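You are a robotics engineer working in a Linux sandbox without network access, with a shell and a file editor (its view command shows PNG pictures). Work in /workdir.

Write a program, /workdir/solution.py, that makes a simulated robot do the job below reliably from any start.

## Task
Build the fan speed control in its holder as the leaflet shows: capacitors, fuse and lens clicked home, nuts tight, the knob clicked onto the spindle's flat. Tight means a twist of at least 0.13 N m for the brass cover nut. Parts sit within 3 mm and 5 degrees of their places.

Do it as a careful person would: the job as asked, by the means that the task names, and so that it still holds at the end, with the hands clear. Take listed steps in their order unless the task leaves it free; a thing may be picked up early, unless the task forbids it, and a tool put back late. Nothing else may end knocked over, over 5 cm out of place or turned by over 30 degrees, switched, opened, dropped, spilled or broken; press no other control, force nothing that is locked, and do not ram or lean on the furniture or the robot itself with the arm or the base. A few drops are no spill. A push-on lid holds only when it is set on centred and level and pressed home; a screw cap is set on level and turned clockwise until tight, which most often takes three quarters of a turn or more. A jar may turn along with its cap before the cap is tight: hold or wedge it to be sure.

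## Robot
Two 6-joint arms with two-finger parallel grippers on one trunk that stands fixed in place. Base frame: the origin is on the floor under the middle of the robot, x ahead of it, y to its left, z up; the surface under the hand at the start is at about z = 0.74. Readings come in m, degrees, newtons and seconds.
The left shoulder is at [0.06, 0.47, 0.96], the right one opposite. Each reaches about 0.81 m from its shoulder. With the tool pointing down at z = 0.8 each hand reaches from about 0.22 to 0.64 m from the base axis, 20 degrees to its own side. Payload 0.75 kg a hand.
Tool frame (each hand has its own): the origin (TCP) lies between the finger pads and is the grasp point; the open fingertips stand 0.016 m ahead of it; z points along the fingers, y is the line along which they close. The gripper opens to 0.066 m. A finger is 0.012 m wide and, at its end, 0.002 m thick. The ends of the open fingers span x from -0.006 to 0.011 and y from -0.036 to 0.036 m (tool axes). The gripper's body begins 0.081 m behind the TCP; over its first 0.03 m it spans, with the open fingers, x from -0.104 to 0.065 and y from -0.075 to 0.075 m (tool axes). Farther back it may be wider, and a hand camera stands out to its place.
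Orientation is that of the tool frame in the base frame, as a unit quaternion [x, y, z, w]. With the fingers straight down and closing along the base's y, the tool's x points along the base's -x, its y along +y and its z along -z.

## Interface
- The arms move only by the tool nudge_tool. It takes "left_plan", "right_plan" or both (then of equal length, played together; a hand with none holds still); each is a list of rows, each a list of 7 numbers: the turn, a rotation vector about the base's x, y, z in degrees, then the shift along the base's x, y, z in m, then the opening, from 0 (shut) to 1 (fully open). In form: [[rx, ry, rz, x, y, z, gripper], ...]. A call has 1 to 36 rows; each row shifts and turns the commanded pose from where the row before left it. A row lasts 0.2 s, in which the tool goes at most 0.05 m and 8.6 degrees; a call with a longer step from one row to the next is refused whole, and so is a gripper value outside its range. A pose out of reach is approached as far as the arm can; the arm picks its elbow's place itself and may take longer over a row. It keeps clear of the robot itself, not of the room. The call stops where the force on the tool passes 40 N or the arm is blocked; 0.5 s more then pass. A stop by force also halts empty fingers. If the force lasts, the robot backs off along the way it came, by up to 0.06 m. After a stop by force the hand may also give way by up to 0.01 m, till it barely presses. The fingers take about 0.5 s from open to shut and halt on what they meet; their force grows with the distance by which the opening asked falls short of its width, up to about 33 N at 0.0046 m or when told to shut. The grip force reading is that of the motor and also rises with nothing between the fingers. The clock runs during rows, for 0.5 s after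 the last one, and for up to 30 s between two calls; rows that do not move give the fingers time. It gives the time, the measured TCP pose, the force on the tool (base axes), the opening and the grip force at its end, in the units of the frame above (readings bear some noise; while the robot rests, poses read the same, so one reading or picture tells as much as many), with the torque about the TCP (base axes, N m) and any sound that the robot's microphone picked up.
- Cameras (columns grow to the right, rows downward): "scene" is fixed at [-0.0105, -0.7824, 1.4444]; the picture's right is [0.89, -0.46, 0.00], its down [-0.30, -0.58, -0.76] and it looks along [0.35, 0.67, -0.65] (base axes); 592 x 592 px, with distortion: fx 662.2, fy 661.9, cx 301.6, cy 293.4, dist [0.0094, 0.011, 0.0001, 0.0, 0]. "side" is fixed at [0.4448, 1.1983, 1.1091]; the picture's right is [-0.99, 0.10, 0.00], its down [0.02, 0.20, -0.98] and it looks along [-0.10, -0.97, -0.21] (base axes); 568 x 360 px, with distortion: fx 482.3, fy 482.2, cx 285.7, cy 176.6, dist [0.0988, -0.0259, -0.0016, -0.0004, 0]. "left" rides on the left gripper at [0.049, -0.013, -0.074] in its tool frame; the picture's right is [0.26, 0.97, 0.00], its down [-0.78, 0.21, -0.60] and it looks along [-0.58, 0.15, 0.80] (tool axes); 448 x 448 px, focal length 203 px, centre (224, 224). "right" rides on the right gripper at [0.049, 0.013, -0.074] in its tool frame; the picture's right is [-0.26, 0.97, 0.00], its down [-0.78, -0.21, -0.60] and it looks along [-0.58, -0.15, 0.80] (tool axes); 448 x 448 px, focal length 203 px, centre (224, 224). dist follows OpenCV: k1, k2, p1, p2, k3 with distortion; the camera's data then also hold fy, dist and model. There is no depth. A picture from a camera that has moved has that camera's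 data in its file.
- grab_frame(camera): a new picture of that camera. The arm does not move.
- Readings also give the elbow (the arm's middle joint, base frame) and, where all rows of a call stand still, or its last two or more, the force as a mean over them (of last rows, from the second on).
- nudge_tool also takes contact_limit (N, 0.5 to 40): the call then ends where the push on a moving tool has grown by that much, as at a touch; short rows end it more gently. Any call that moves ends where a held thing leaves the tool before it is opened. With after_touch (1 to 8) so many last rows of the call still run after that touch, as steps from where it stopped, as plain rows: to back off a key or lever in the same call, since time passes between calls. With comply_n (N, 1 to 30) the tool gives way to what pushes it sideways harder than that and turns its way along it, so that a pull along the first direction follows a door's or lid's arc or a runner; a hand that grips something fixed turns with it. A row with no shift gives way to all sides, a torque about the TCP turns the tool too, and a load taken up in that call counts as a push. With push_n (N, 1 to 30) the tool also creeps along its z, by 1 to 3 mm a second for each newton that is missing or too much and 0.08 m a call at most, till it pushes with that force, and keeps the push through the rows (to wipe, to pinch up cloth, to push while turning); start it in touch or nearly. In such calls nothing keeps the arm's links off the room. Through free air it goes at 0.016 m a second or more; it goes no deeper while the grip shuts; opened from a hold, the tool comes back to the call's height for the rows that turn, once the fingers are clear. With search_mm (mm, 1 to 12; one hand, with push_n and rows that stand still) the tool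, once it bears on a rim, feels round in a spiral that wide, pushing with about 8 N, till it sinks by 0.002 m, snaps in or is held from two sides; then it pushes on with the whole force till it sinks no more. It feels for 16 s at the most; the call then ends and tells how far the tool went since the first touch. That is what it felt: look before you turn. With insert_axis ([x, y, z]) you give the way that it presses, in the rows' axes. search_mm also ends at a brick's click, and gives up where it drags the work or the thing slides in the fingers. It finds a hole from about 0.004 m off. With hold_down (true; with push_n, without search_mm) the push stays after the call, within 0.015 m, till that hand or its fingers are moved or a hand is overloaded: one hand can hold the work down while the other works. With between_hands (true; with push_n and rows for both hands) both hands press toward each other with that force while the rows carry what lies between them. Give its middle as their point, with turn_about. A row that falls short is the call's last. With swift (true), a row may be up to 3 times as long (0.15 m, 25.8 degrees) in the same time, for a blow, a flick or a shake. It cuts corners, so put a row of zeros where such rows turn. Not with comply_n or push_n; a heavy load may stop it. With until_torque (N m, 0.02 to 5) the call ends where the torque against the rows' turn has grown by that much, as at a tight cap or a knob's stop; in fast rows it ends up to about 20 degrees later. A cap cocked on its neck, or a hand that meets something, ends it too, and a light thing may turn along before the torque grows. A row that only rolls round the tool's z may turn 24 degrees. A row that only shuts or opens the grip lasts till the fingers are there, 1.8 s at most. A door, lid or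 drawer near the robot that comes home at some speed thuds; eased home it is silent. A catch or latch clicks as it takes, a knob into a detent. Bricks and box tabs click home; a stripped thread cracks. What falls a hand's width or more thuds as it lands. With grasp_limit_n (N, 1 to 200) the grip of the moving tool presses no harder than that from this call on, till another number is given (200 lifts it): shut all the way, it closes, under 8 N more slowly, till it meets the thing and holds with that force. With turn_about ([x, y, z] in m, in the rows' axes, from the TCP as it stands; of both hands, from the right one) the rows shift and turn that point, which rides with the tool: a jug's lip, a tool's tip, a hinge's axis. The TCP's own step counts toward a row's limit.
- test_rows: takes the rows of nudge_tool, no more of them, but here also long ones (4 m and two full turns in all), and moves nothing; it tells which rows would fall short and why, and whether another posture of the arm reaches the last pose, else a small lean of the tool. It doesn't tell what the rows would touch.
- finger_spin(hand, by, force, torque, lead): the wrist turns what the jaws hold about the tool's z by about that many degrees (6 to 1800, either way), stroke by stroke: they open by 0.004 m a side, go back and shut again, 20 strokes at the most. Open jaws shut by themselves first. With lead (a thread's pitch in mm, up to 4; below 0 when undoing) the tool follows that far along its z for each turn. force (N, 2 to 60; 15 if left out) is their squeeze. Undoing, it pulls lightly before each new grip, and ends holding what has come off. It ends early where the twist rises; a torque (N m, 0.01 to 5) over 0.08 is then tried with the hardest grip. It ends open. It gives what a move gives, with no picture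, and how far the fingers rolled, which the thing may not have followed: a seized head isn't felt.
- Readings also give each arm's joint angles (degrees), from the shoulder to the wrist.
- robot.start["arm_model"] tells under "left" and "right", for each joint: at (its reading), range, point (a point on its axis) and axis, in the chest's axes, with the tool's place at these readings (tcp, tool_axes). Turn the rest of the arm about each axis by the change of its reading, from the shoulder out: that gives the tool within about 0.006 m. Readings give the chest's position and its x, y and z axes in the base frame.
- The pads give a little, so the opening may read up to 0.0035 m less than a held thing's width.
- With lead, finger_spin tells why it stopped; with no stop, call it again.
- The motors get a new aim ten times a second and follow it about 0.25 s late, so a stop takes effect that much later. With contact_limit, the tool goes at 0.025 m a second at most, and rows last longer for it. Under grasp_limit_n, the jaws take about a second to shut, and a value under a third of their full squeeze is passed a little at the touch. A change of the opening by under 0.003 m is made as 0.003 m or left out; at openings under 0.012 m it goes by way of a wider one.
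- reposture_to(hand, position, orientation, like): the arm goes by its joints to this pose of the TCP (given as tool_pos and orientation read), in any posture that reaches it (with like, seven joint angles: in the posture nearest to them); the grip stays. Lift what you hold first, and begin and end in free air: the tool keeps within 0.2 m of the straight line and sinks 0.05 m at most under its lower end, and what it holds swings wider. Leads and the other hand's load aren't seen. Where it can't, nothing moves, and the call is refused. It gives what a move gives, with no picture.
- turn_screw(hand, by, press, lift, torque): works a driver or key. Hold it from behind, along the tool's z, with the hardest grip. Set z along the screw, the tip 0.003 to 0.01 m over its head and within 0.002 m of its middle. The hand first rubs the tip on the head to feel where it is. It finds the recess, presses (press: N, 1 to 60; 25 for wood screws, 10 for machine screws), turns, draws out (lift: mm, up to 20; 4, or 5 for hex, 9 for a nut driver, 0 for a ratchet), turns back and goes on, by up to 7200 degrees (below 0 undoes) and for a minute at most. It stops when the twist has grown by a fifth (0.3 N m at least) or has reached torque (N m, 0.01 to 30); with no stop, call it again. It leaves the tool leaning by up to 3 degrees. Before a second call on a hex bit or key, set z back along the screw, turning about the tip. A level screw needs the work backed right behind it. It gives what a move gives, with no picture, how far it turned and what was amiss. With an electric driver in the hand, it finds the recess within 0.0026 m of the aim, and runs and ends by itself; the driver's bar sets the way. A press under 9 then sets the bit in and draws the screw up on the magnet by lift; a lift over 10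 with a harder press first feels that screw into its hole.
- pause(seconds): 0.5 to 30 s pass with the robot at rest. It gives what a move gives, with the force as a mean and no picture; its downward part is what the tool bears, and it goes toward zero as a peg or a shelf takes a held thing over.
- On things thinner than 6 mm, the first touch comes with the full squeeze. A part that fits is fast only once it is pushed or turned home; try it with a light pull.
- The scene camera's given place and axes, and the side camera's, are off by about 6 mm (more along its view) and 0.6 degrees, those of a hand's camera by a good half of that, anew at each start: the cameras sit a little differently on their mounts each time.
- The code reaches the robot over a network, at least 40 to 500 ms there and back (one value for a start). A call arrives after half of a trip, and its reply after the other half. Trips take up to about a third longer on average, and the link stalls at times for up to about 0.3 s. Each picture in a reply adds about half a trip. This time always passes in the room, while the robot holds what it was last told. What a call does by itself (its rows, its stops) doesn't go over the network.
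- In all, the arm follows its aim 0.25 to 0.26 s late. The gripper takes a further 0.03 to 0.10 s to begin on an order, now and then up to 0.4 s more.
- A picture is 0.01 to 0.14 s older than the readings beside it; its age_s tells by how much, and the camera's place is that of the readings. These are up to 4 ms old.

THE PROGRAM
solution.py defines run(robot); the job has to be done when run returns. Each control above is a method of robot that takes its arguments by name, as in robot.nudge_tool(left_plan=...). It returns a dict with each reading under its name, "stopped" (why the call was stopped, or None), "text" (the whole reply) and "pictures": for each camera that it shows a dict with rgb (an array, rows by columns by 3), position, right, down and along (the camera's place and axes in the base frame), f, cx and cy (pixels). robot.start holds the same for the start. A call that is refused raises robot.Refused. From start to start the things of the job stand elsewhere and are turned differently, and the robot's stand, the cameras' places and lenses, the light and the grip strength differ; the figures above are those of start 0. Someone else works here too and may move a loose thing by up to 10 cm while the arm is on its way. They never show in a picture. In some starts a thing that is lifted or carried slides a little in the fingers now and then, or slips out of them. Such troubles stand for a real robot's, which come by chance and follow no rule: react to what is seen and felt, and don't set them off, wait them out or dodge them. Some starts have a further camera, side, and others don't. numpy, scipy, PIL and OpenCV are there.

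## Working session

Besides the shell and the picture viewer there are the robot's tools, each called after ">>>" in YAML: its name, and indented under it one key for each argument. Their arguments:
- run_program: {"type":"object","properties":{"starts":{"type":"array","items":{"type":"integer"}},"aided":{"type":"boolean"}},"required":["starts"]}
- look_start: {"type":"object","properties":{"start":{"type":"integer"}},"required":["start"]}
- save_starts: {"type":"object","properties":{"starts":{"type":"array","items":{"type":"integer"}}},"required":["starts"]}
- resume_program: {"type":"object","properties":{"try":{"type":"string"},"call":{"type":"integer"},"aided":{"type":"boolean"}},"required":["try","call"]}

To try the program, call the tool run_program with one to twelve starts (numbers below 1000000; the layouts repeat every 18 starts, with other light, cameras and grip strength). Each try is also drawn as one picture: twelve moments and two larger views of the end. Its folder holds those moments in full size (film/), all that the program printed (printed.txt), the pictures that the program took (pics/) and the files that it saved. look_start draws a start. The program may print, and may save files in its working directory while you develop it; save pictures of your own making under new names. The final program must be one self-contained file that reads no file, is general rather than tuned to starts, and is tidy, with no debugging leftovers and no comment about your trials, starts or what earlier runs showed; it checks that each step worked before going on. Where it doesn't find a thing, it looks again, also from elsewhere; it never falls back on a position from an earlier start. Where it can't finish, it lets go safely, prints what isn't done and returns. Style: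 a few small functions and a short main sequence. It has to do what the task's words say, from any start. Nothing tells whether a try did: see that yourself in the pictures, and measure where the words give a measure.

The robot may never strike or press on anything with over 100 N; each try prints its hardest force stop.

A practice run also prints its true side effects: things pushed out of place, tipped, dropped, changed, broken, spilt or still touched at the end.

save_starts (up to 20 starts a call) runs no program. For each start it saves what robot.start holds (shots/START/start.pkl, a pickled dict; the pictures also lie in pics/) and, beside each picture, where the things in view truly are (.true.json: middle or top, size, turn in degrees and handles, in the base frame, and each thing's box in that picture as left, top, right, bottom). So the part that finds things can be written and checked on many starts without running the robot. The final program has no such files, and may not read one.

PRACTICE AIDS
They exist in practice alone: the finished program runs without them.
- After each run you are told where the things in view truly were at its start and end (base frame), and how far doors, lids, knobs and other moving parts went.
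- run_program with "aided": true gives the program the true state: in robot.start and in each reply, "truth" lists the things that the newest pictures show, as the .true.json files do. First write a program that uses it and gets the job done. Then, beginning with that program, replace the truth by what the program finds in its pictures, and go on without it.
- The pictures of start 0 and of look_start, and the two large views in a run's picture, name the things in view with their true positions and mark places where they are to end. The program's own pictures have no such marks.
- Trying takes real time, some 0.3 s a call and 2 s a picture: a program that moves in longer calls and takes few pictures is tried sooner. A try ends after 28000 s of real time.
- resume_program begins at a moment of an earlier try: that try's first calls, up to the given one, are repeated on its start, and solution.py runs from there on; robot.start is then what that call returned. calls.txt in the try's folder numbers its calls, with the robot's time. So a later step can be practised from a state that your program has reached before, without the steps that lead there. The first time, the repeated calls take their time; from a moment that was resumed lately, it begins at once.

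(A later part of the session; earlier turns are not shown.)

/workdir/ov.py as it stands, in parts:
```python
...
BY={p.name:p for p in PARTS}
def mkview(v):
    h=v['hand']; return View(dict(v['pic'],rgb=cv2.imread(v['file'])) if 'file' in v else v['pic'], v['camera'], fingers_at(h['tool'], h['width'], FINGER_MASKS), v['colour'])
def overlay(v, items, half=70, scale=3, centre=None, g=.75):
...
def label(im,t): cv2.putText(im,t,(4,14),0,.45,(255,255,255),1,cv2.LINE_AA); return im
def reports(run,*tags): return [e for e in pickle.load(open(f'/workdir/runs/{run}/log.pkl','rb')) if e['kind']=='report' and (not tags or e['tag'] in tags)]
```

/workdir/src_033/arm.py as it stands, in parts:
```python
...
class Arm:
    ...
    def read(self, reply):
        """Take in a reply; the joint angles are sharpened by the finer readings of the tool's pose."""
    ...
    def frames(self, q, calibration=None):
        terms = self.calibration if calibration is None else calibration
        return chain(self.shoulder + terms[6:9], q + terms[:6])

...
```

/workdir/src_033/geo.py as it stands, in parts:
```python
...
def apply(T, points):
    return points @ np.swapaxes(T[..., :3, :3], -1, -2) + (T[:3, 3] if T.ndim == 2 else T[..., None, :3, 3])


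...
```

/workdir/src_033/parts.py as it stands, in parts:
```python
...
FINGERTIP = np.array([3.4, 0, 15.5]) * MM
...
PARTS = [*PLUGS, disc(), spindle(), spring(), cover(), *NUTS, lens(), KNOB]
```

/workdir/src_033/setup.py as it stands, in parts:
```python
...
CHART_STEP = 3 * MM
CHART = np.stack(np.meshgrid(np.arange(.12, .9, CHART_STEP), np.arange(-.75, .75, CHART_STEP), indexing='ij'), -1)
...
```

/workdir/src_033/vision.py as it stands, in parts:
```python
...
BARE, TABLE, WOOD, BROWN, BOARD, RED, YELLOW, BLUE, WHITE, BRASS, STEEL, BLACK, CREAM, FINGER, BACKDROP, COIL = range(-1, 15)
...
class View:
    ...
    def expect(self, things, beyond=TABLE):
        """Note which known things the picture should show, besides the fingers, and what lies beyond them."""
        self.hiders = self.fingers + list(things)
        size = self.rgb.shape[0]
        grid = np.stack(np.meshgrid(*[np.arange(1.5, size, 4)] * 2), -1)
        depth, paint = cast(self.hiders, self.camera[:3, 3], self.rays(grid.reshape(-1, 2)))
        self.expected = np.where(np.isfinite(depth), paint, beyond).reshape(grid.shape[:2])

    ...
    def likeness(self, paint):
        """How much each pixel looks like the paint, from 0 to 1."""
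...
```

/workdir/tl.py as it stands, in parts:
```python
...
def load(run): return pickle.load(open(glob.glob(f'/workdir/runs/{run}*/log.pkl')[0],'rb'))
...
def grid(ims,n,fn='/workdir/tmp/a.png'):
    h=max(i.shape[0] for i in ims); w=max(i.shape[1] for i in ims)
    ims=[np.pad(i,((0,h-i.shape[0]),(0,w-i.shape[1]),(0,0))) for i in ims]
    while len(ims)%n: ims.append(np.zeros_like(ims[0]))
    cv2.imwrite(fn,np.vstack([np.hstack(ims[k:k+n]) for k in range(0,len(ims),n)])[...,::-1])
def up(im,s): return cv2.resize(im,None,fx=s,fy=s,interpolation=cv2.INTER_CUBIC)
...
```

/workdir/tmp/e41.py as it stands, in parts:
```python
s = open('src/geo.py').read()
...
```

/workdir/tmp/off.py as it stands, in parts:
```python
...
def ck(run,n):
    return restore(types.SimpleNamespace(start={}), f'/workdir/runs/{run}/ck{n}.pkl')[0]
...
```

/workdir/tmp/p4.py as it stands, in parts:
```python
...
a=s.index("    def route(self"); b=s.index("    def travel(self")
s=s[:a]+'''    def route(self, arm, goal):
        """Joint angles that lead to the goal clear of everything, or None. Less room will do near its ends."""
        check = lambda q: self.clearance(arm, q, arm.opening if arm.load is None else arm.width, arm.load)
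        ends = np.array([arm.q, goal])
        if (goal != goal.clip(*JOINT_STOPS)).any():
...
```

```bash
cd /workdir && ./w 033_start85 1797 1970 200; echo; ./w 033_start72 1200 1560 200; cat ov.py tl.py tmp/off.py | head -120
```

```text
 1797 placed spring [0.71 0.48 0.37] [ 1.41 0.11 0.03 -0.68 0.03 -0.3 ] None
 1797 off spring 1.43 0.02 0.68
 1797 CK 583 done spring
 1817 inspect cover 3 0.79 0.59
 1817 off cover 287.7 -18.98 112.34
 1817 carry cover left 53.6 h-111 t23 top h-0 t23 top False
 1832 approach cover 0.8 [-0.12 0.97 -1.08 0.05 0.03 -0.1 ]
 1853 gripped 53.3 53.6
 1856 load cover 1 [0.58 0.64 0.68] [-0.11 0.61 0.49 -0.68 -0. -0.29]
 1870 SOUND ['heard: thud']
 1870 STOPPED stopped in row 21 (left hand): the held thing left the tool; the commanded pose is now the measured one
 1870 SETBACK the left arm met with trouble: stopped in row 21 (left hand): the held thing left the tool; the commanded pose is now the measured one
 1870 CK 604 setback
 1885 inspect cover 3 0.12 -0.17
 1901 find cover []
 1968 find cover []
 1968 SETBACK the cover is not to be seen
 1968 CK 653 setback

 1203 approach spring 0.74 [ 0.07 0.47 -0.02 0. 0. 0.03]
 1223 gripped 11.3 12.6
 1226 load spring 0 [0.54 0.53 0.69] [ 0. 0. 0. 0. -0. 0.]
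 1231 load spring 0 [0.5 0.56 0.74] [-0. 0. -0. 0. -0. 0.]
 1239 load spring 0 [0.55 0.53 0.68] [ 0. -0. 0. -0. -0. -0.]
 1245 peck [0. 0.] [-1.3 -0.31 36.94 -0.08 0.15 0.29] [1.7 1.2 2.2]
 1247 lowered 12.1 30.85 [1.8 1.9 3. ]
 1250 lowered 19.2 25.23 [-0.3 -0.4 3.6]
 1252 lowered 26.3 17.72 [0.3 0.3 2.9]
 1254 lowered 33.4 9.73 [0.3 1. 3.1]
 1256 lowered 40.5 3.52 [2.1 2.5 2.2]
 1258 lowered 45.1 2.68 [0.6 0. 8.8]
 1261 press 5 2.62 [ 0.4 -0.9 10.3]
 1271 placed spring [0.67 0.49 0.37] [ 0.04 0.16 0.49 1.91 -0.99 0.16] None
 1271 off spring 0.13 0.49 2.15
 1271 CK 438 done spring
 1289 inspect cover 3 0.72 0.73
 1289 off cover 371.58 -18.79 109.4
 1289 carry cover left 53.6 h79 t37 top h-30 t38 top True
 1295 approach cover 0.81 [-0.4 -0.05 -0.12 0.09 -0.18 0.04]
 1312 gripped 53.0 53.6
 1314 load cover 2 [0.17 0.31 0.79] [10.38 0.09 13.66 -0.49 19.7 -0.09]
 1314 SETBACK the cover has turned in the fingers
 1314 CK 455 setback
 1322 STOPPED stopped in row 10 (left hand): the held thing left the tool; the commanded pose is now the measured one
 1322 SETBACK the left arm met with trouble: stopped in row 10 (left hand): the held thing left the tool; the commanded pose is now the measured one
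 1322 CK 457 setback
 1334 inspect cover 3 0.71 0.62
 1334 off cover 383.71 -18.84 118.08
 1334 carry cover left 53.6 h-63 t1 top h-30 t0 low False
 1350 approach cover 0.81 [ 0.9 0.69 -0.03 0.23 -0.02 0.02]
 1360 gripped 53.4 53.6
 1363 load cover 1 [0.53 0.73 0.76] [ 0. -0.27 0.28 0.2 -0. 0.45]
 1391 put [ 0.13 -0.52 -0.46 -0.03 -0.21 -0.13]
 1408 inspect cover 3 0.69 0.56
 1408 off cover 175.46 -19.0 30.13
 1408 carry cover right 53.6 h-16 t0 low h0 t0 low True
 1419 approach cover 0.77 [-1.13 0.16 0.02 -0.06 0.09 -0.12]
 1436 gripped 53.4 53.6
 1439 load cover 1 [0.7 0.75 0.75] [-0.05 -0.08 -0.05 0.03 0. -0.14]
 1447 load cover 0 [0.72 0.72 0.72] [-0. 0. 0. -0. -0. 0.]
 1458 load cover 0 [0.72 0.72 0.72] [-0. -0. 0. 0. -0. 0.]
 1464 peck [0. 0.] [-1.49 -2.14 17.79 -0.13 0.47 -0.42] [-0.7 0.7 0.7]
 1466 lowered 9.0 14.81 [-0.2 0.9 3. ]
 1469 lowered 13.0 13.02 [-0.2 1.6 3.5]
 1471 lowered 17.0 7.27 [1. 2.4 1.4]
 1473 lowered 21.0 3.32 [1.4 1.6 1.2]
 1475 lowered 25.0 0.84 [0.9 1.4 2.2]
 1477 lowered 26.5 0.23 [0. 1. 7.]
 1480 press 5 0.24 [ 0.1 -0.2 10.1]
 1491 placed cover [0.81 0.81 0.36] [-0.55 0.08 0.36 -0.1 0.56 -0.25] None
 1491 off cover 0.34 0.36 0.62
 1491 CK 519 done cover
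 1504 inspect near nut 3 0.66 0.72
 1504 neighbour tray 0.55 1167.07 [-0.75 1.87 0.03 0. -0. -0.23]
 1504 off near nut 211.57 -60.37 90.34
 1504 carry near nut right 17.6 h104 t34 low h90 t60 top True
 1518 approach near nut 0.57 [ 0.15 -1.19 -0.18 0. 0. -0.49]
 1532 gripped 16.4 17.6
 1534 load near nut 1 [0.44 0.46 0.53] [-0.21 0.08 -0.11 -0.04 -0. -0.08]
 1548 load near nut 0 [0.58 0.61 0.73] [ 0. -0. 0. 0. -0. 0.]
 1560 load near nut 0 [0.58 0.64 0.72] [ 0. 0. 0. 0. -0. 0.]
import pickle, numpy as np, sys, cv2
exec(open('/workdir/solution.py').read().split('import pickle, time')[0])
from tl import grid, gam, up
BY={p.name:p for p in PARTS}
def mkview(v):
    h=v['hand']; return View(dict(v['pic'],rgb=cv2.imread(v['file'])) if 'file' in v else v['pic'], v['camera'], fingers_at(h['tool'], h['width'], FINGER_MASKS), v['colour'])
def overlay(v, items, half=70, scale=3, centre=None, g=.75):
    view=mkview(v) if isinstance(v,dict) else v
    c=view.project(apply(items[0][1], items[0][0].middle) if centre is None else centre)
    x0,y0=np.clip(np.int32(c-half),0,448-2*half)
    im=up(gam(np.uint8(view.rgb),g)[y0:y0+2*half,x0:x0+2*half],scale).copy()
    for (shape,T),col in zip(items,((0,255,255),(255,0,255),(0,255,0),(255,128,0))):
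        for p in seen_edges(view,shape,T)[1]:
            cv2.circle(im,tuple(np.int32(((p-[x0,y0]+.5)*scale-.5)*16)),14,col,-1,cv2.LINE_AA,4)
    return im
def label(im,t): cv2.putText(im,t,(4,14),0,.45,(255,255,255),1,cv2.LINE_AA); return im
def reports(run,*tags): return [e for e in pickle.load(open(f'/workdir/runs/{run}/log.pkl','rb')) if e['kind']=='report' and (not tags or e['tag'] in tags)]
import pickle,cv2,numpy as np,glob
np.set_printoptions(suppress=True,linewidth=200,precision=4)
def load(run): return pickle.load(open(glob.glob(f'/workdir/runs/{run}*/log.pkl')[0],'rb'))
def pics(run,tag=None): return [e for e in load(run) if e['kind']=='pic' and (tag is None or e['tag']==tag)]
def grid(ims,n,fn='/workdir/tmp/a.png'):
    h=max(i.shape[0] for i in ims); w=max(i.shape[1] for i in ims)
    ims=[np.pad(i,((0,h-i.shape[0]),(0,w-i.shape[1]),(0,0))) for i in ims]
    while len(ims)%n: ims.append(np.zeros_like(ims[0]))
    cv2.imwrite(fn,np.vstack([np.hstack(ims[k:k+n]) for k in range(0,len(ims),n)])[...,::-1])
def up(im,s): return cv2.resize(im,None,fx=s,fy=s,interpolation=cv2.INTER_CUBIC)
def gam(im,g=0.7): return (255*(im/255.)**g).astype(np.uint8)
import sys, types
src=open('/workdir/solution.py').read()
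exec(src)
from tl import grid, gam, up
BY={p.name:p for p in PARTS}
def ck(run,n):
    return restore(types.SimpleNamespace(start={}), f'/workdir/runs/{run}/ck{n}.pkl')[0]
def topview(room, fn='/workdir/tmp/a.png', extra=(), c=(.5,0), half=.3, px=900):
    g=np.linspace(half,-half,px); P=np.dstack([*np.meshgrid(g+c[0],g+c[1],indexing='ij'),np.full((px,px),.74)]).reshape(-1,3)
    eye=np.r_[c,30.]
    d,p=cast([t for n,t in room.things.items() if n not in ('wall',)]+list(extra),eye,unit(P-eye))
    pal=np.array([(90,130,90),(200,160,100),(90,60,50),(30,120,60),(220,30,30),(230,200,30),(30,60,220),(250,250,250),(190,150,50),(150,150,160),(20,20,20),(240,230,190),(70,70,70),(200,200,200),(0,0,0)],np.uint8)
    cv2.imwrite(fn,pal[p].reshape(px,px,3)[...,::-1])
```

View /workdir/runs/033_start89/film.png

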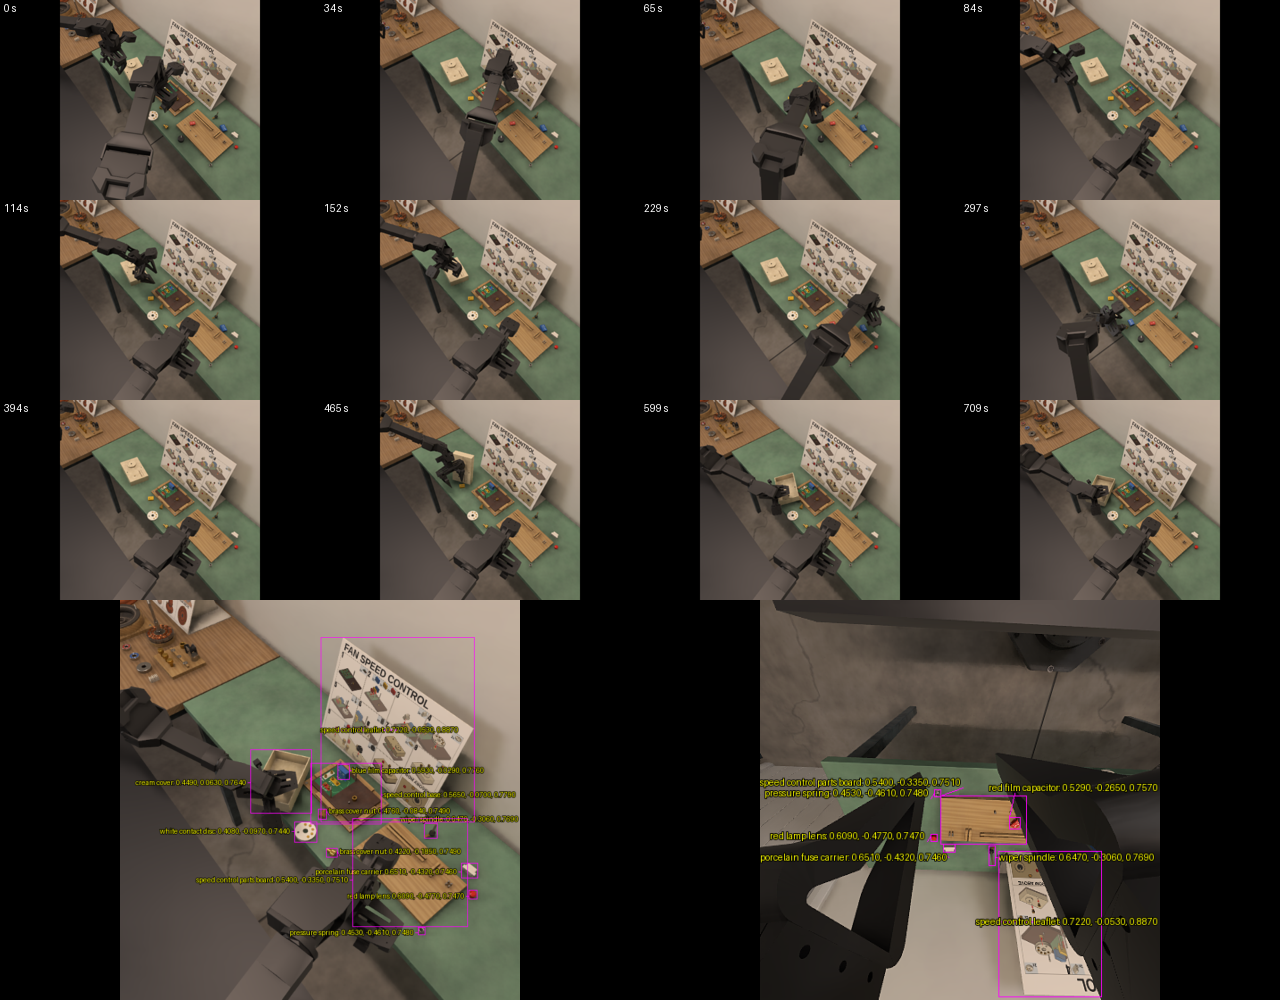

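```bash
cd /workdir && cat > tmp/q1.py <<'EOF'
from ov import *
np.set_printoptions(suppress=True,precision=3,linewidth=200)
L=pickle.load(open('runs/033_start89/log.pkl','rb'))
for e in L:
    if 395<e['t']<480:
        if e['kind']=='move':
            if e.get('sent'): print(round(e['t']), e['h'], e['T'][:3,3], e['T'][:3,2], e['F'], round(e['w']*1e3,1), e['q'].round(0))
        else:
            T=e['things']['cover']; print(round(e['t']), e['tag'], 'cover', T[:3,3], np.degrees(np.arctan2(T[1,0],T[0,0])), T[2,2])
EOF
./py tmp/q1.py; ls runs/033_start89/film; awk '$1>=417 && $1<=460' runs/033_start89/printed.txt
```

```text
403 left [ 0.443 -0.001  0.791] [ 0.504 -0.35  -0.79 ] [-4.6  6.5  3.4] 44.9 [-55.  43.  87.  43.  20. 125.]
403 approach cover [0.515 0.193 0.739] 166.32723508374872 0.9999918925667118
405 left [ 0.465 -0.017  0.77 ] [ 0.505 -0.354 -0.787] [-4.5  6.4  2.8] 41.0 [-54.  49.  79.  39.  20. 130.]
408 left [ 0.467 -0.017  0.762] [ 0.509 -0.352 -0.786] [-3.9  5.5  5.7] 40.9 [-54.  50.  79.  41.  20. 128.]
411 left [ 0.467 -0.018  0.76 ] [ 0.506 -0.355 -0.786] [-3.4  3.3  7. ] 40.7 [-54.  51.  78.  41.  20. 128.]
414 left [ 0.465 -0.016  0.756] [ 0.501 -0.35  -0.792] [-2.8  2.4  5.6] 40.7 [-54.  51.  78.  41.  19. 128.]
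415 left [ 0.464 -0.017  0.755] [ 0.501 -0.351 -0.791] [-2.4  3.   6.3] 21.0 [-54.  51.  78.  41.  19. 128.]
417 left [ 0.465 -0.015  0.79 ] [ 0.5   -0.35  -0.792] [ 4.9 -7.3 -5. ] 21.0 [-54.  47.  79.  35.  22. 134.]
417 load cover [0.515 0.193 0.739] 166.32723508374872 0.9999918925667118
431 left [0.449 0.037 0.795] [ 0.803  0.005 -0.596] [-1.2  4.1  7.4] 20.9 [ -62.   47.   86.   76.   49. -116.]
432 left [0.451 0.035 0.795] [ 0.809  0.009 -0.588] [-4.9  7.  14.1] 20.9 [ -63.   48.   85.   76.   49. -117.]
434 left [0.451 0.023 0.794] [ 0.819 -0.029 -0.573] [-2.8  0.8 21.1] 20.9 [ -63.   49.   84.   78.   48. -118.]
434 SETBACK cover [0.515 0.193 0.739] 166.32723508374872 0.9999918925667118
437 left [0.451 0.035 0.795] [ 0.798 -0.004 -0.602] [ 3.3 -6.1  2. ] 20.9 [ -62.   47.   86.   76.   48. -116.]
438 left [0.452 0.033 0.795] [ 0.813 -0.    -0.582] [-4.9  7.7 18.4] 20.9 [ -63.   48.   85.   77.   49. -117.]
441 left [0.446 0.022 0.781] [ 0.806 -0.027 -0.591] [-0.4 -1.2  4.4] 20.9 [ -63.   50.   84.   78.   48. -118.]
444 left [0.443 0.044 0.764] [ 0.794  0.036 -0.607] [-9.8  7.3 21.3] 20.2 [ -63.   51.   86.   76.   49. -119.]
444 SETBACK cover [0.515 0.193 0.739] 166.32723508374872 0.9999918925667118
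446 left [0.438 0.053 0.779] [ 0.773  0.056 -0.632] [ 3.  -5.5 -5.9] 20.2 [ -63.   48.   88.   73.   50. -115.]
449 left [0.438 0.056 0.784] [ 0.784  0.005 -0.621] [ 2.9 -6.9 -4.6] 20.2 [ -62.   45.   92.   78.   47. -120.]
450 left [0.439 0.058 0.778] [ 0.788  0.018 -0.616] [-3.3  5.9  2.9] 20.2 [ -62.   46.   92.   78.   48. -121.]
452 left [0.439 0.053 0.769] [ 0.791 -0.001 -0.612] [-1.   1.   2.2] 20.2 [ -62.   48.   91.   80.   47. -123.]
456 left [0.438 0.056 0.764] [ 0.791  0.008 -0.612] [-2.8  5.8  5.9] 20.2 [ -62.   49.   91.   80.   47. -124.]
458 left [0.438 0.056 0.764] [ 0.791  0.007 -0.612] [-1.1  0.3  0.8] 40.2 [ -62.   49.   91.   80.   47. -124.]
460 left [0.402 0.058 0.787] [ 0.784  0.015 -0.62 ] [ 3.  -5.4 -6.3] 40.2 [ -66.   43.   96.   76.   50. -123.]
465 left [0.448 0.076 0.817] [-0.004 -0.317 -0.948] [-5.8  3.8  0.2] 65.9 [ -40.   39.   81.  -18.   50. -118.]
470 left [0.44  0.052 0.803] [ 0.297  0.08  -0.952] [-3.6  3.9  1.1] 65.9 [-53.  46.  70.  20.  60. -77.]
475 left [0.445 0.062 0.802] [ 0.074 -0.297 -0.952] [0.1 0.8 1.9] 65.9 [-43.  40.  82. -13.  44.  42.]
475 inspect cover [0.515 0.193 0.739] 166.32723508374872 0.9999918925667118
00_0s.png
01_34s.png
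02_65s.png
03_84s.png
04_114s.png
05_152s.png
06_229s.png
07_297s.png
08_394s.png
09_465s.png
10_599s.png
11_709s.png
  417 load yellow capacitor 1 [0.22 0.54 0.54] [ 0.7  -0.55  0.38  0.28  0.   -0.6 ]
  434 stroke [ -4.53  14.3  -27.22   1.28   2.58   1.45]
  434 SETBACK the left hand comes down on something
  434 CK 166 setback
  441 stroke [  0.43  15.07 -14.27   0.95   1.29   1.6 ]
  444 stroke [ 3.94 -7.84  3.57 -1.18  0.1  -1.32]
  444 SETBACK the left hand comes down on something
  444 CK 170 setback
  452 stroke [-0.56  1.23 -1.47  0.42 -0.24  0.08]
  456 put [-0.36  1.24 -0.06  0.07  0.21  0.14]
```

```bash
cd /workdir && cat > tmp/q2.py <<'EOF'
from ov import *
R=[e for e in reports('033_start89') if 360<e['t']<530 and e.get('views')]
ims=[]
for e in R:
    for v in e['views'][:1 if e['tag']!='inspect' else 3]:
        if len(ims)<6: ims.append(label(overlay(v,[(BY['cover'].shape,e['things']['cover'])],half=224,scale=1),'%d %s'%(e['t'],e['tag'])))
for f in ('01_34s','08_394s','09_465s'):
    im=cv2.imread(f'runs/033_start89/film/{f}.png')[...,::-1]; ims.append(label(up(im[130:354,130:354],2).copy(),f))
grid(ims,3)
EOF
./py tmp/q2.py
```

```text
(no output)
```

View /workdir/tmp/a.png

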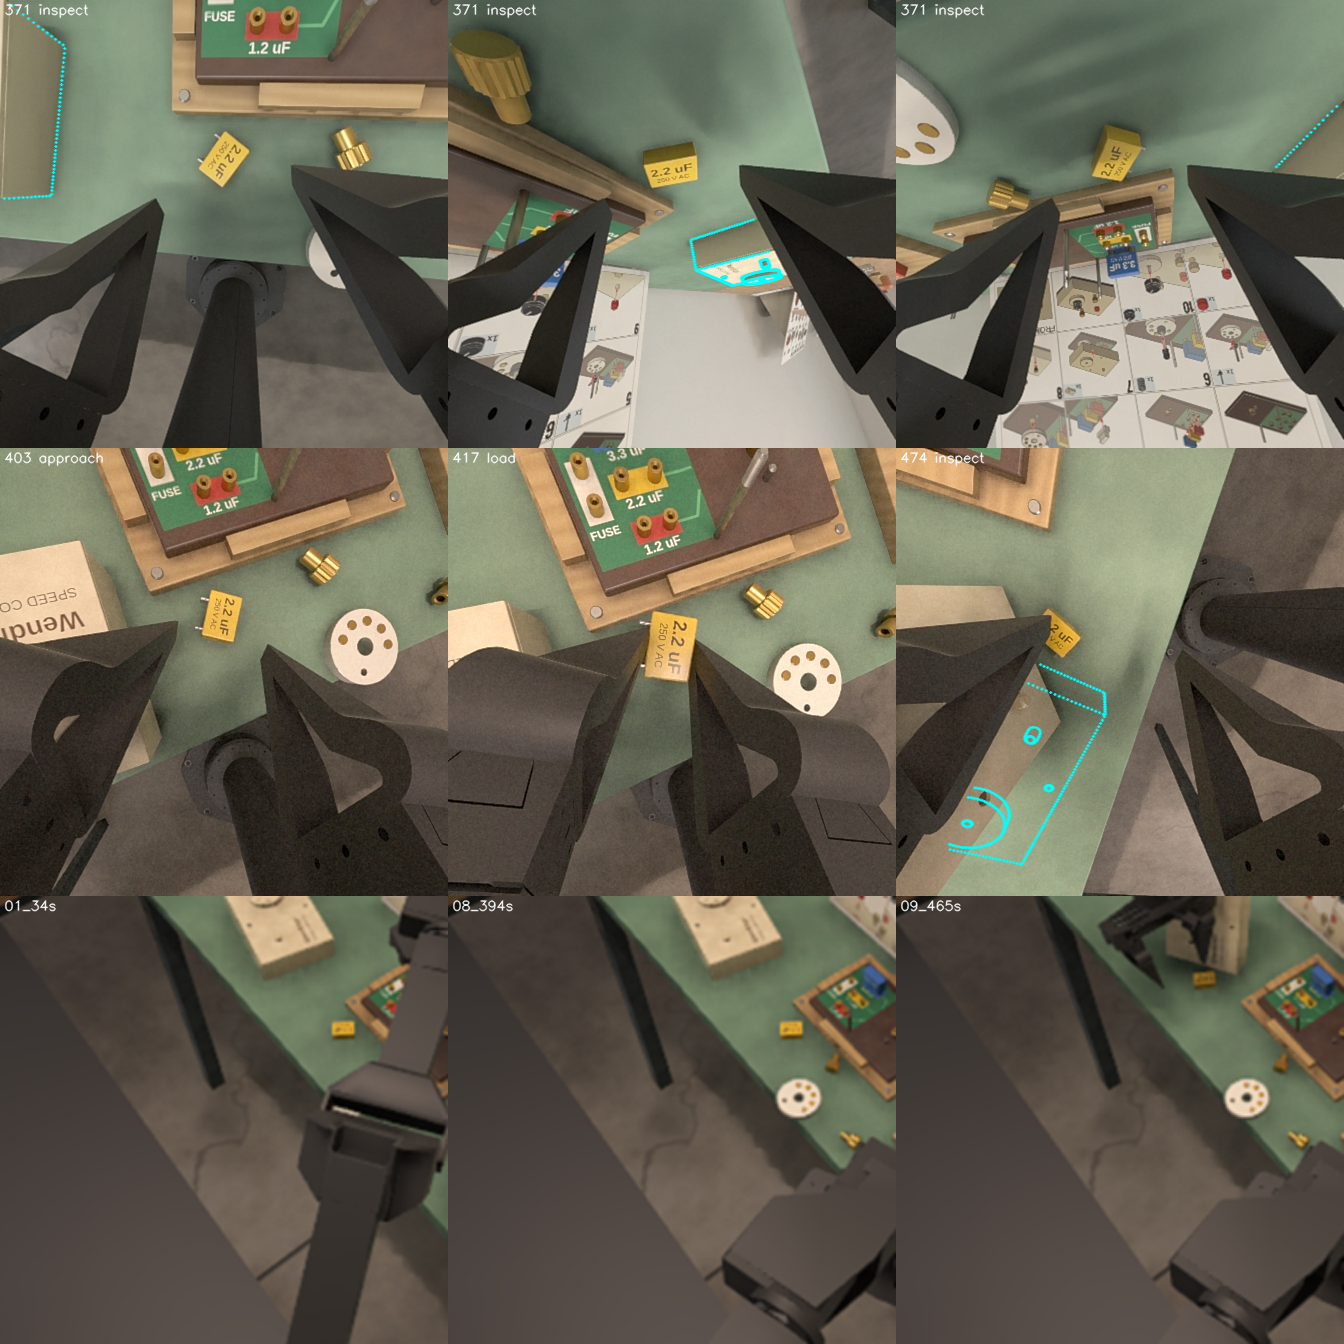

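```bash
cd /workdir && ./w 033_start80 2470 2700 170 | grep -v "load\|neigh"; echo; ./w 033_start99 2780 3300 170 | grep -v "load\|neigh"; cat > tmp/q1.py <<'EOF'
from ov import *
np.set_printoptions(suppress=True,precision=3,linewidth=200)
L=pickle.load(open('runs/033_start85/log.pkl','rb'))
for e in L:
    if 1850<e['t']<1875 and e['kind']=='move': print(round(e['t']), e['h'], e['T'][:3,3], e['T'][:3,2], e['F'], round(e['w']*1e3,1), e['q'].round(0))
print([e for e in L if e['kind']=='report'][-1]['things'].keys())
d=pickle.load(open('runs/033_start85/ck604.pkl','rb')); print(d['shapes']['table'].min(0), d['shapes']['table'].max(0))
EOF
./py tmp/q1.py; cat tmp/t3.py
```

```text
 2475 square spindle -3.47 h-20 t30 top 4.6
 2487 turn spindle right h51 t81 top 0.76 [ 1.1 0.65 0.01 0.05 -0.56 2.64] None
 2489 turn spindle right h51 t81 top 0.75 [ 1.06 0.54 0.03 0.08 -0.69 1.61] None
 2491 turn spindle right h52 t81 top 0.77 [ 1.36 -0.09 0.02 -0.19 -0.76 1.99] None
 2507 inspect knob 3 0.6 0.62
 2507 carry knob right 31.4 h-63 t15 top h110 t15 top True
 2520 approach knob 0.58 [ 0.03 -0.2 -0.51 -0.01 0. 0.26]
 2529 gripped 30.4 31.4
 2531 pointing 1.8 -168.92 None None
 2545 pointing 1.65 0.95 None None
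 2552 pointing 0.63 -0.02 None None
 2558 peck [0. 0.] [ 2.37 0.33 13.7 0.39 -0.12 -0.08] [3.9 2.1 9.2]
 2564 peck [-0. 0.] [ 0.79 -1.5 13.83 0.28 0.06 -0.11] [-2.4 -2.3 8.7]
 2569 peck [ 0. -0.] [ 1.35 -0.69 13.62 0.56 0.13 -0.15] [-0.1 -0.4 7.8]
 2574 peck [0.37 0.48] [-1.78 -1.53 7.8 0.25 0.83 0.12] [-0.7 -0.9 1.8]
 2576 lowered 7.5 6.3 [0.7 0.4 2.4]
 2578 lowered 10.0 4.02 [-0.1 0. 2.7]
 2580 lowered 12.5 3.7 [0.1 0.7 6.2]
 2582 lowered 15.0 3.59 [-0.7 -0.1 6.7]
 2584 press 8 3.2 [ 0.6 -0.3 13.2]
 2586 SOUND ['heard: snap']
 2586 press 15 2.2 [-0.5 -0.6 17.6]
 2599 turn knob right h36 t72 top 0.74 [ 1.02 0.11 1. -0.45 0.96 -1.24] None
 2601 turn knob right h36 t72 top 0.76 [ 0.68 -0.24 1.08 -1.16 0.98 -1.12] None
 2612 turn knob left h-37 t91 low 0.72 [ 0.68 -0.86 1.87 0.68 0.16 -3.89] None
 2614 turn knob left h-22 t90 low 0.71 [ 0.22 -1.29 2. -0.13 0.92 -4.58] None
 2642 square knob -2.56 h100 t30 top 30.1
 2655 turn knob right h37 t72 top 0.75 [ 0.91 0.52 0.88 -0.66 0.91 1.55] None
 2657 turn knob right h36 t72 top 0.73 [ 0.77 0.84 0.67 -0.38 0.75 1.58] None
 2668 turn knob left h-36 t91 low 0.75 [ 0.82 -1.44 1.08 -0.24 0.24 0.09] None
 2668 CK 1018 done knob

 2781 turn spindle left h-21 t81 low 0.72 [ -1.47 0.98 -1.62 -0.6 0.91 -13.98] None
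 2784 turn spindle left h-36 t82 low 0.82 [ 1.98 -1.17 0.37 -1.03 -0.86 -3.35] None
 2786 turn spindle left h-21 t81 low 0.79 [ 1.12 -0.01 1.17 -0.54 -0.54 -26.46] None
 2813 square spindle -8.66 h-10 t38 top 4.9
 2826 turn spindle left h-36 t82 low 0.78 [ 2.19 -0.23 0.46 -0.62 -0.72 6.47] None
 2829 turn spindle left h-22 t81 low 0.77 [ 1.38 0.47 0.9 -0.1 -0.26 -25.59] None
 2832 turn spindle left h-36 t81 low 0.8 [ 2.66 -0.78 0.28 -1.06 -0.77 5.85] None
 2835 turn spindle left h-21 t81 low 0.79 [ 2.65 -0.42 0.23 -0.99 -0.87 4.8 ] None
 2852 square spindle 5.32 h-10 t38 top 4.6
 2866 turn spindle left h-36 t82 low 0.81 [ 3.39 -1.69 0.37 -0.79 -0.77 2.58] None
 2868 turn spindle left h-21 t80 low 0.79 [ 2.86 -1.21 0.6 -0.44 -0.23 -28.91] None
 2871 turn spindle left h-36 t82 low 0.82 [ 3.26 -1.76 0.65 -0.64 -0.67 3. ] None
 2874 turn spindle left h-21 t81 low 0.8 [ 3.55 -2.25 0.17 -1.28 -0.71 2.26] None
 2895 square spindle 2.42 h-10 t38 top 4.8
 2908 turn spindle left h-36 t82 low 0.78 [ 2.22 -0.53 0.19 0.03 1.02 -36.11] None
 2911 turn spindle left h-21 t81 low 0.73 [ 1.5 -0.15 -1.93 -0.02 0.57 -22.95] None
 2914 turn spindle left h-36 t81 low 0.83 [ 3.24 -2.1 0.09 -0.96 -0.49 -0.58] None
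 2917 turn spindle left h-21 t81 low 0.74 [ 1.85 -0.21 -2.49 -0.03 0.25 -23.1 ] None
 2938 square spindle -23.03 h-10 t38 top 5.0
 2952 turn spindle left h-36 t82 low 0.7 [ 1.46 1.12 -1.7 0.55 -0.01 25.67] None
 2956 turn spindle left h-21 t81 low 0.64 [ 1.81 -1.57 -0.38 -0.04 0.15 -26.65] None
 2958 turn spindle left h-36 t82 low 0.79 [ 3.11 -0.84 0.02 -0.93 -0.51 25.06] None
 2961 turn spindle left h-21 t82 low 0.78 [ 3.18 -0.15 0.26 -0.91 -0.57 24.51] None
 2985 square spindle 24.78 h-10 t38 top 4.7
 2993 SETBACK the spindle does not point the right way
 2993 CK 1132 setback
 3001 turn spindle left h-36 t82 low 0.78 [ 3.14 -0.43 0.66 -0.7 -0.97 1.5 ] None
 3004 turn spindle left h-21 t81 low 0.82 [ 3.61 -0.46 0.32 -0.87 -0.7 -0.93] None
 3007 turn spindle left h-36 t81 low 0.78 [ 3.26 -0.24 0.33 -0.56 -1.04 3.07] None
 3031 inspect knob 3 0.65 0.41
 3031 carry knob right 31.4 h62 t45 low h-0 t45 low False
 3038 approach knob 0.59 [-1.34 -2.23 -0.49 -0.01 -0.01 1.27]
 3054 gripped 30.8 31.4
 3057 pointing 0.5 123.27 None None
 3079 put [0.51 0.57 1.11 0.15 0.07 0.27]
 3094 turn spindle left h-36 t82 low 0.79 [ 2.99 -0.7 0.56 -0.8 -0.78 1.35] None
 3096 turn spindle left h-21 t81 low 0.79 [ 3.47 -0.33 0.56 -0.83 -0.84 -0.33] None
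 3099 turn spindle left h-36 t81 low 0.79 [ 3.18 -0.62 0.08 -0.65 -0.76 1.43] None
 3123 inspect knob 3 0.72 0.65
 3123 carry knob left 31.4 h-15 t38 top h-70 t38 top True
 3140 approach knob 0.71 [ 1.14 -1.82 -0.17 0.01 0.01 0.43]
 3154 gripped 30.5 31.4
 3156 pointing 0.19 56.6 None None
 3176 pointing -0.22 0.36 None None
 3187 pointing 0.17 0.3 None None
 3192 peck [0. 0.] [-1.55 0.53 5.69 0.06 0.41 -0.12] [-1.9 0.5 2. ]
 3194 lowered 7.5 4.08 [ 1.3 -0.2 2.6]
 3196 lowered 10.0 3.02 [ 1.3 -0.7 3.5]
 3198 lowered 12.5 2.76 [-0.6 -0.7 4.7]
 3200 lowered 15.0 2.6 [-2.8 1.2 5.9]
 3202 press 8 2.23 [-4.7 2.3 9.7]
 3204 SOUND ['heard: snap']
 3204 press 15 1.16 [ 6. -4.4 16.2]
 3222 turn knob right h37 t90 top 0.77 [ 2.76 1.33 1.56 -0.67 0.76 5.12] None
 3225 turn knob right h21 t90 top 0.75 [ 2.84 0.99 1.98 -0.95 -0.02 0.97] None
 3237 turn knob left h-36 t81 low 0.74 [2.78 0.15 1.69 0.41 0.63 1.37] None
 3240 turn knob left h-21 t72 low 0.75 [2.79 0.84 1.6 0.62 1.15 0.69] None
 3240 CK 1216 done knob
1851 left [0.484 0.293 0.795] [-0.134 -0.356 -0.925] [-6.1  1.5  2.6] 65.8 [-13.  39.  87. -26.  62. -66.]
1853 left [0.485 0.292 0.795] [-0.131 -0.357 -0.925] [0.3 0.9 4.4] 53.3 [-13.  39.  87. -26.  62. -66.]
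1856 left [0.48  0.293 0.828] [-0.15  -0.35  -0.925] [ 0.8  0.2 -5.2] 53.3 [-14.  35.  86. -25.  67. -69.]
1865 left [0.465 0.193 0.831] [-0.394  0.264 -0.88 ] [-4.2  2.7 -1.4] 53.3 [-34.  67.  26.  -0. 118.   2.]
1870 left [0.446 0.135 0.838] [-0.068  0.468 -0.881] [-3.3  3.7  0. ] 0.0 [-46.  65.  27.  17. 112.  53.]
1872 left [0.446 0.135 0.839] [-0.068  0.468 -0.881] [-1.3  2.   0. ] 10.0 [-46.  65.  27.  17. 112.  53.]
dict_keys(['stand', 'base', 'leaflet', 'wall', 'table', 'tray', 'knob', 'near nut', 'far nut', 'lens', 'blue capacitor', 'yellow capacitor', 'red capacitor', 'fuse', 'contact disc', 'spindle', 'spring'])
[ 0.39  -0.648 -0.03 ] [ 0.789  0.6   -0.004]
exec(open('tmp/off.py').read())
import glob, time, json
def report(*a, **k): pass
KEY={'blue capacitor':'blue film','yellow capacitor':'yellow film','red capacitor':'red film','fuse':'fuse','contact disc':'disc','spindle':'spindle','spring':'spring','cover':'cream','near nut':'nut','far nut':'nut','lens':'lens','knob':'knob'}
class Fake:
    def __init__(s,k): s.start=pickle.load(open(f'/workdir/shots/{k}/start.pkl','rb'))
def layout(k,rng):
    room=Room(Fake(k)); tr=json.load(open(f'/workdir/shots/{k%18}/pics/000_scene.true.json'))['things']
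    get=lambda n:[t for t in tr if n in t['name']]
    b=get('control base')[0]['centre']; room.things['base']=(FIXTURE,shift([*b[:2],BASE_Z]))
    l=get('leaflet')
    if l: l=l[0]['centre']; room.things['leaflet']=(LEAFLET,shift([l[0]-.062,l[1],.74]))
    room.things['wall']=(WALL,shift([b[0]+.09,0,.74]))
    t=get('board')[0]; room.things['tray']=(TRAY,shift([*t['centre'][:2],TRAY_Z])@turn(Z,t['yaw']+90))
    g=CHART; room.inland=np.minimum(g[...,0]-b[0]+.17,np.minimum(g[...,1]-b[1]+.55,.55-g[...,1]))
    for p in PARTS:
        ts=get(KEY[p.name])
        if len(ts)<=(p.name=='far nut'): continue
        t=ts[p.name=='far nut']
        z=.752 if t['foot_top_z'][0]>.749 else .74
        rest=p.rests[0] if (t['tilt']>60)==(p.rests[0][2,2]<.5) or len(p.rests)==1 else p.rests[1]
        yaw=t['yaw']+90+180*rng.integers(2) if p.name=='cover' else rng.uniform(0,360)
        c=np.r_[t['centre'][:2],z]
        for n in range(300):
            T=p.resting(turn(Z,yaw)@rest,c+np.r_[rng.normal(size=2)*n*1e-4,0])
            if min(sh.distance(apply(inverse(U)@T,p.shape.skin_points)).min() for sh,U in room.things.values())>-2e-4: break
        room.things[p.name]=(p.shape,T)
    return room
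def go(room, arm, T):
    q=arm.joints(T); ok=room.route(arm,q) is not None; arm.q=q; return '' if ok else ' NOROUTE'
def simulate(room):
    B=room.pose_of('base'); print(B[:2,3])
    for a in room.arms: a.q=a.joints(hand_pose([.26,.42*a.sign,1.02],-15*a.sign))
    for p in PARTS:
        if p.name in room.things:
            t=time.time(); out=[]
            for n in range(5):
                riders=lying_on(room,p); q=p
                c=None if riders else next_carry(room,p,B@p.place)
                if c is None:
                    for q in riders or [p,*loose_beside(room,p,.025)]:
                        c=any_carry(room,q)
                        if c: break
                    else: out.append('FAIL'); break
                    out.append('ASIDE '+q.name)
                a=c.arm; a.opening=max(c.opening,.045); r=go(room,a,c.pick@shift(-BACK_OFF*Z))
                a.q=a.joints(shift(lift_for(q)*Z)@c.pick); a.load=(q.shape,inverse(c.grasp)); a.width=c.width; del room.things[q.name]
                try: target=c.target if c.target is not None else free_stop(room,a,q)
                except Setback: out.append('NOSTOP'); a.load=None; break
                r+=go(room,a,shift((q.entry+.0245 if c.last else .025)*Z)@target@c.grasp)
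                if c.last and n<1 and '-s' in sys.argv:
                    try: free_stop(room,a,q)
                    except Setback: r+=' nostop'
                a.load=None; a.q=a.joints(target@c.grasp@shift(-BACK_OFF*Z))
                out.append(f'{c.arm.side[0]} w{c.width*1e3:.0f}+{(c.opening-c.width)*1e3:.0f} [{describe(c.pick)}]>[{describe(target@c.grasp)}]'+(' q12=%.0f,%.0f lean%.1f'%(*c.arm.joints(target@c.grasp)[1:3],np.degrees(np.arccos(min(abs(target[2,2]),1)))) if c.last else '')+r)
                room.things[q.name]=(q.shape,target)
                if c.last: break
            else: out.append('FAIL')
            room.things[p.name]=(p.shape,B@p.place)
            if p in NUTS:
                try: out+=['sweep %s %d %s q2=%.0f'%(a.side[0],len(tools)*5,describe(tools[0]),a.joints(tools)[:,2].min()) for a,tools in (sweep_for(room,p,.004,30),sweep_for(room,p,.0165,10))]
                except Setback: out.append('FAIL sweep')
            print(p.name[:8].ljust(8),'%.1fs'%(time.time()-t),' | '.join(out),flush=True)
        room.things[p.name]=(p.shape,B@p.place); room.fitted.add(p.name)
for arg in sys.argv[1:]:
    if arg[0]=='-': continue
    print('==',arg,end=' ')
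    if '_' in arg:
        n=[l.split()[2] for l in open(f'runs/{arg}/printed.txt') if 'CK' in l and 'known' in l][0]
        simulate(ck(arg,n))
    else: simulate(layout(int(arg),np.random.default_rng(int(arg))))
```

```bash
cd /workdir && cat > tmp/q3.py <<'EOF'
exec(open('tmp/off.py').read())
import glob
rows=[]
for run in sorted(glob.glob('runs/03[23]_start*')):
    try: L=pickle.load(open(run+'/log.pkl','rb'))
    except Exception: continue
    n=[l.split()[2] for l in open(run+'/printed.txt') if 'CK' in l and 'known' in l][0]
    room=ck(run[5:],n); arms={a.side:a for a in room.arms}; last={}; part=None; out=[]
    for e in L:
        if e['kind']=='report' and e['tag']=='load': part=e['part']
        if e['kind']!='move': continue
        p=last.get(e['h']); last[e['h']]=e
        if p is None or not e.get('load',not e.get('sent') and p.get('load')) or np.abs(p['q']-e['q']).max()<12: continue
        P=apply(arms[e['h']].frames(np.linspace(p['q'],e['q'],40))[6],FINGERTIP[None])[:,0]
        ij=np.int32((P[:,:2]-CHART[0,0])/CHART_STEP).clip(0,np.array(CHART.shape[:2])-1); inl=room.inland[ij[:,0],ij[:,1]]
        rows.append((e['t']-p['t'],(inl<.01).mean(),(inl<.04).mean(),P[:,2].max()-.74,P[:,2].mean()-.74))
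        if (inl<.03).mean()>.2 or P[:,2].max()>.74+.17: out.append('%s@%d %.0f%% h%.0f'%(part[:6],e['t'],100*(inl<.01).mean(),1e3*(P[:,2].max()-.74)))
    print(run[5:],'; '.join(out))
r=np.array(rows); w=r[:,0]; print(len(r),'off',w@r[:,1]/w.sum(),'near',w@r[:,2]/w.sum(),'mean h',w@r[:,4]/w.sum(),'max h',np.percentile(r[:,3],[50,75,90,99]))
EOF
./py tmp/q3.py; grep -B6 "left the tool" runs/032_start*/printed.txt | grep -v "stroke\|SETBACK" | cut -c6-150 | sed 's/printed.txt//; s/  */ /g'
```

```text
032_start55 cover@1582 0% h322
032_start56 red ca@641 0% h40; far nu@2333 0% h180; knob@3076 0% h171; knob@3083 0% h171
032_start59 yellow@437 80% h42
032_start60 yellow@551 10% h370; yellow@556 0% h370
032_start61 yellow@489 5% h78; fuse@900 35% h198; fuse@906 25% h198; spindl@1283 100% h55; cover@1406 0% h219; cover@1419 0% h222
032_start65 fuse@809 0% h182; contac@907 0% h217; cover@1206 0% h290; near n@1310 55% h112; near n@1795 100% h42; far nu@1804 2% h187
032_start66 far nu@2946 0% h186
032_start67 yellow@484 0% h39; near n@1590 0% h175; near n@1594 0% h175
032_start68 red ca@607 0% h216; red ca@610 0% h216; contac@1060 0% h200
032_start69 yellow@504 0% h95; fuse@1039 0% h60; near n@1768 38% h114
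032_start70 yellow@449 40% h41; spindl@1049 0% h90
032_start71 near n@1517 0% h112; far nu@2067 0% h178
033_start72 blue c@330 0% h116
033_start73 far nu@2062 0% h171; far nu@2066 0% h171
033_start75 yellow@491 65% h100; spindl@1014 0% h183; near n@1406 50% h110; far nu@1880 0% h180; far nu@1886 0% h180
033_start76 yellow@535 0% h175; far nu@2011 0% h175
033_start79 yellow@399 0% h178; yellow@403 0% h178; yellow@467 0% h246; yellow@472 0% h246; fuse@960 0% h216; spindl@1513 100% h57; cover@1622 0% h67; cover@1699 0% h232; cover@1792 0% h40; near n@1801 0% h182
033_start80 yellow@406 78% h41
033_start81 yellow@402 57% h44; cover@1248 0% h66; cover@1336 0% h208
033_start82 
033_start85 yellow@464 0% h40
033_start89 
033_start97 yellow@515 20% h76; spindl@1464 100% h57; cover@1572 0% h66; cover@1650 0% h260; cover@1731 0% h40; near n@1740 0% h178
033_start99 yellow@389 57% h44; cover@1206 0% h66; cover@1286 0% h205
613 off 0.01741045248762637 near 0.08363573455935822 mean h 0.06917339905944173 max h [0.1074 0.131  0.1515 0.2441]
032_start56/- 1158 carry contact disc right 56.2 h66 t23 top h21 t23 top True
032_start56/- 1171 approach contact disc 0.65 [-0.1 0.26 0.24 0. 0.01 -0.01]
032_start56/- 1181 gripped 52.5 56.2
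032_start56/- 1183 load contact disc 1 [0.38 0.69 0.69] [ 0.53 -0.21 0.26 0.3 0. -0.32]
032_start56/: new key stopped in row 5 (right hand) the held thing left the tool; the commanded pose is now the measured one
032_start56/: 1186 STOPPED stopped in row 5 (right hand): the held thing left the tool; the commanded pose is now the measured one
032_start56/:Setback: the right arm met with trouble: stopped in row 5 (right hand): the held thing left the tool; the commanded pose 

032_start56/- 1529 gripped 53.3 53.6
032_start56/- 1533 load cover 1 [0.62 0.65 0.64] [ 0.17 -0.21 -0.11 0.2 0. 0.21]
032_start56/: new key stopped in row 10 (left hand) the held thing left the tool; the commanded pose is now the measured one
032_start56/: 1536 STOPPED stopped in row 10 (left hand): the held thing left the tool; the commanded pose is now the measured one
032_start56/:Setback: the left arm met with trouble: stopped in row 10 (left hand): the held thing left the tool; the commanded pose i

032_start67/- 1390 carry cover left 53.6 h-111 t23 top h-0 t23 top False
032_start67/- 1403 approach cover 0.75 [-0.59 0.71 -1. 0.01 0.03 -0.11]
032_start67/- 1413 gripped 53.4 53.6
032_start67/- 1415 load cover 1 [0.59 0.7 0.7 ] [-0.12 0.96 0.16 -0.36 -0. 0.08]
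032_start67/: new key stopped in row 12 (left hand) the held thing left the tool; the commanded pose is now the measured one
032_start67/: 1435 STOPPED stopped in row 12 (left hand): the held thing left the tool; the commanded pose is now the measured one
032_start67/:Setback: the left arm met with trouble: stopped in row 12 (left hand): the held thing left the tool; the commanded pose i

032_start68/- 675 neighbour tray 0.57 346.16 [-0.2 -0.74 -0.08 -0.01 0. 0.39]
032_start68/- 675 carry fuse right 33.7 h66 t1 top h75 t15 low False
032_start68/- 686 approach fuse 0.72 [-0.45 0.33 -0.03 0.01 -0. 0.42]
032_start68/- 696 gripped 32.9 33.7
032_start68/: new key stopped in row 5 (right hand) the held thing left the tool; the commanded pose is now the measured one
032_start68/: 698 STOPPED stopped in row 5 (right hand): the held thing left the tool; the commanded pose is now the measured one
032_start68/:Setback: the right arm met with trouble: stopped in row 5 (right hand): the held thing left the tool; the commanded pose 

032_start69/- 1615 gripped 16.6 17.6
032_start69/: new key stopped in row 7 (right hand) the held thing left the tool; the commanded pose is now the measured one
032_start69/: 1618 STOPPED stopped in row 7 (right hand): the held thing left the tool; the commanded pose is now the measured one
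032_start69/:Setback: the right arm met with trouble: stopped in row 7 (right hand): the held thing left the tool; the commanded pose 
```

```bash
cd /workdir && cat > tmp/q4.py <<'EOF'
exec(open('tmp/off.py').read())
import glob
from ov import mkview
def strays(view):
    table, cream = (view.likeness(p)[1::4,1::4] > .5 for p in (TABLE, CREAM))
    k=np.ones((5,5),np.uint8)
    return [int(cv2.erode(np.uint8(m),k,borderValue=0).sum()) for m in ((view.expected==TABLE)&cream,(view.expected==CREAM)&table)]
for run in sys.argv[1:]:
    run='runs/'+run
    L=pickle.load(open(run+'/log.pkl','rb'))
    n=[l.split()[2] for l in open(run+'/printed.txt') if 'CK' in l and 'known' in l][0]
    room=ck(run[5:],n); shapes={k:s for k,(s,T) in room.things.items()}; shapes.update({p.name:p.shape for p in PARTS}); out=[]; cnt=0
    for e in L:
        if e['kind']=='report' and e.get('part')=='cover': break
        if e['kind']=='report' and e['tag'] in ('approach','load'):
            v=mkview(e['views'][0]); v.expect([(shapes[k],T) for k,T in e['things'].items() if k in shapes]+[(shapes[e['part']],e['T'])],BACKDROP)
            s=strays(v); cnt+=1
            if max(s)>0: out.append('%s@%d %s'%(e['tag'][:3],e['t'],s))
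    print(run[5:],cnt,'; '.join(out),flush=True)
EOF
time ./py tmp/q4.py $(cd runs; ls -d 033_start* 032_start5* 032_start6[05-9] 032_start7*)
```

```text
032_start55 40 
032_start56 45 
032_start59 34 
032_start60 44 
032_start65 34 
032_start66 52 
032_start67 38 
032_start68 37 
032_start69 37 
032_start70 36 
032_start71 40 
033_start72 38 
033_start73 40 
033_start75 34 
033_start76 34 
033_start79 42 
033_start80 38 
033_start81 36 
033_start82 34 
033_start85 44 
033_start89 12 app@403 [197, 0]; loa@417 [41, 0]; app@537 [1150, 315]; app@599 [459, 403]; app@653 [420, 439]; app@708 [75, 282]
033_start97 44 
033_start99 36 
real	1m26.510s
user	1m24.273s
sys	0m1.877s
```

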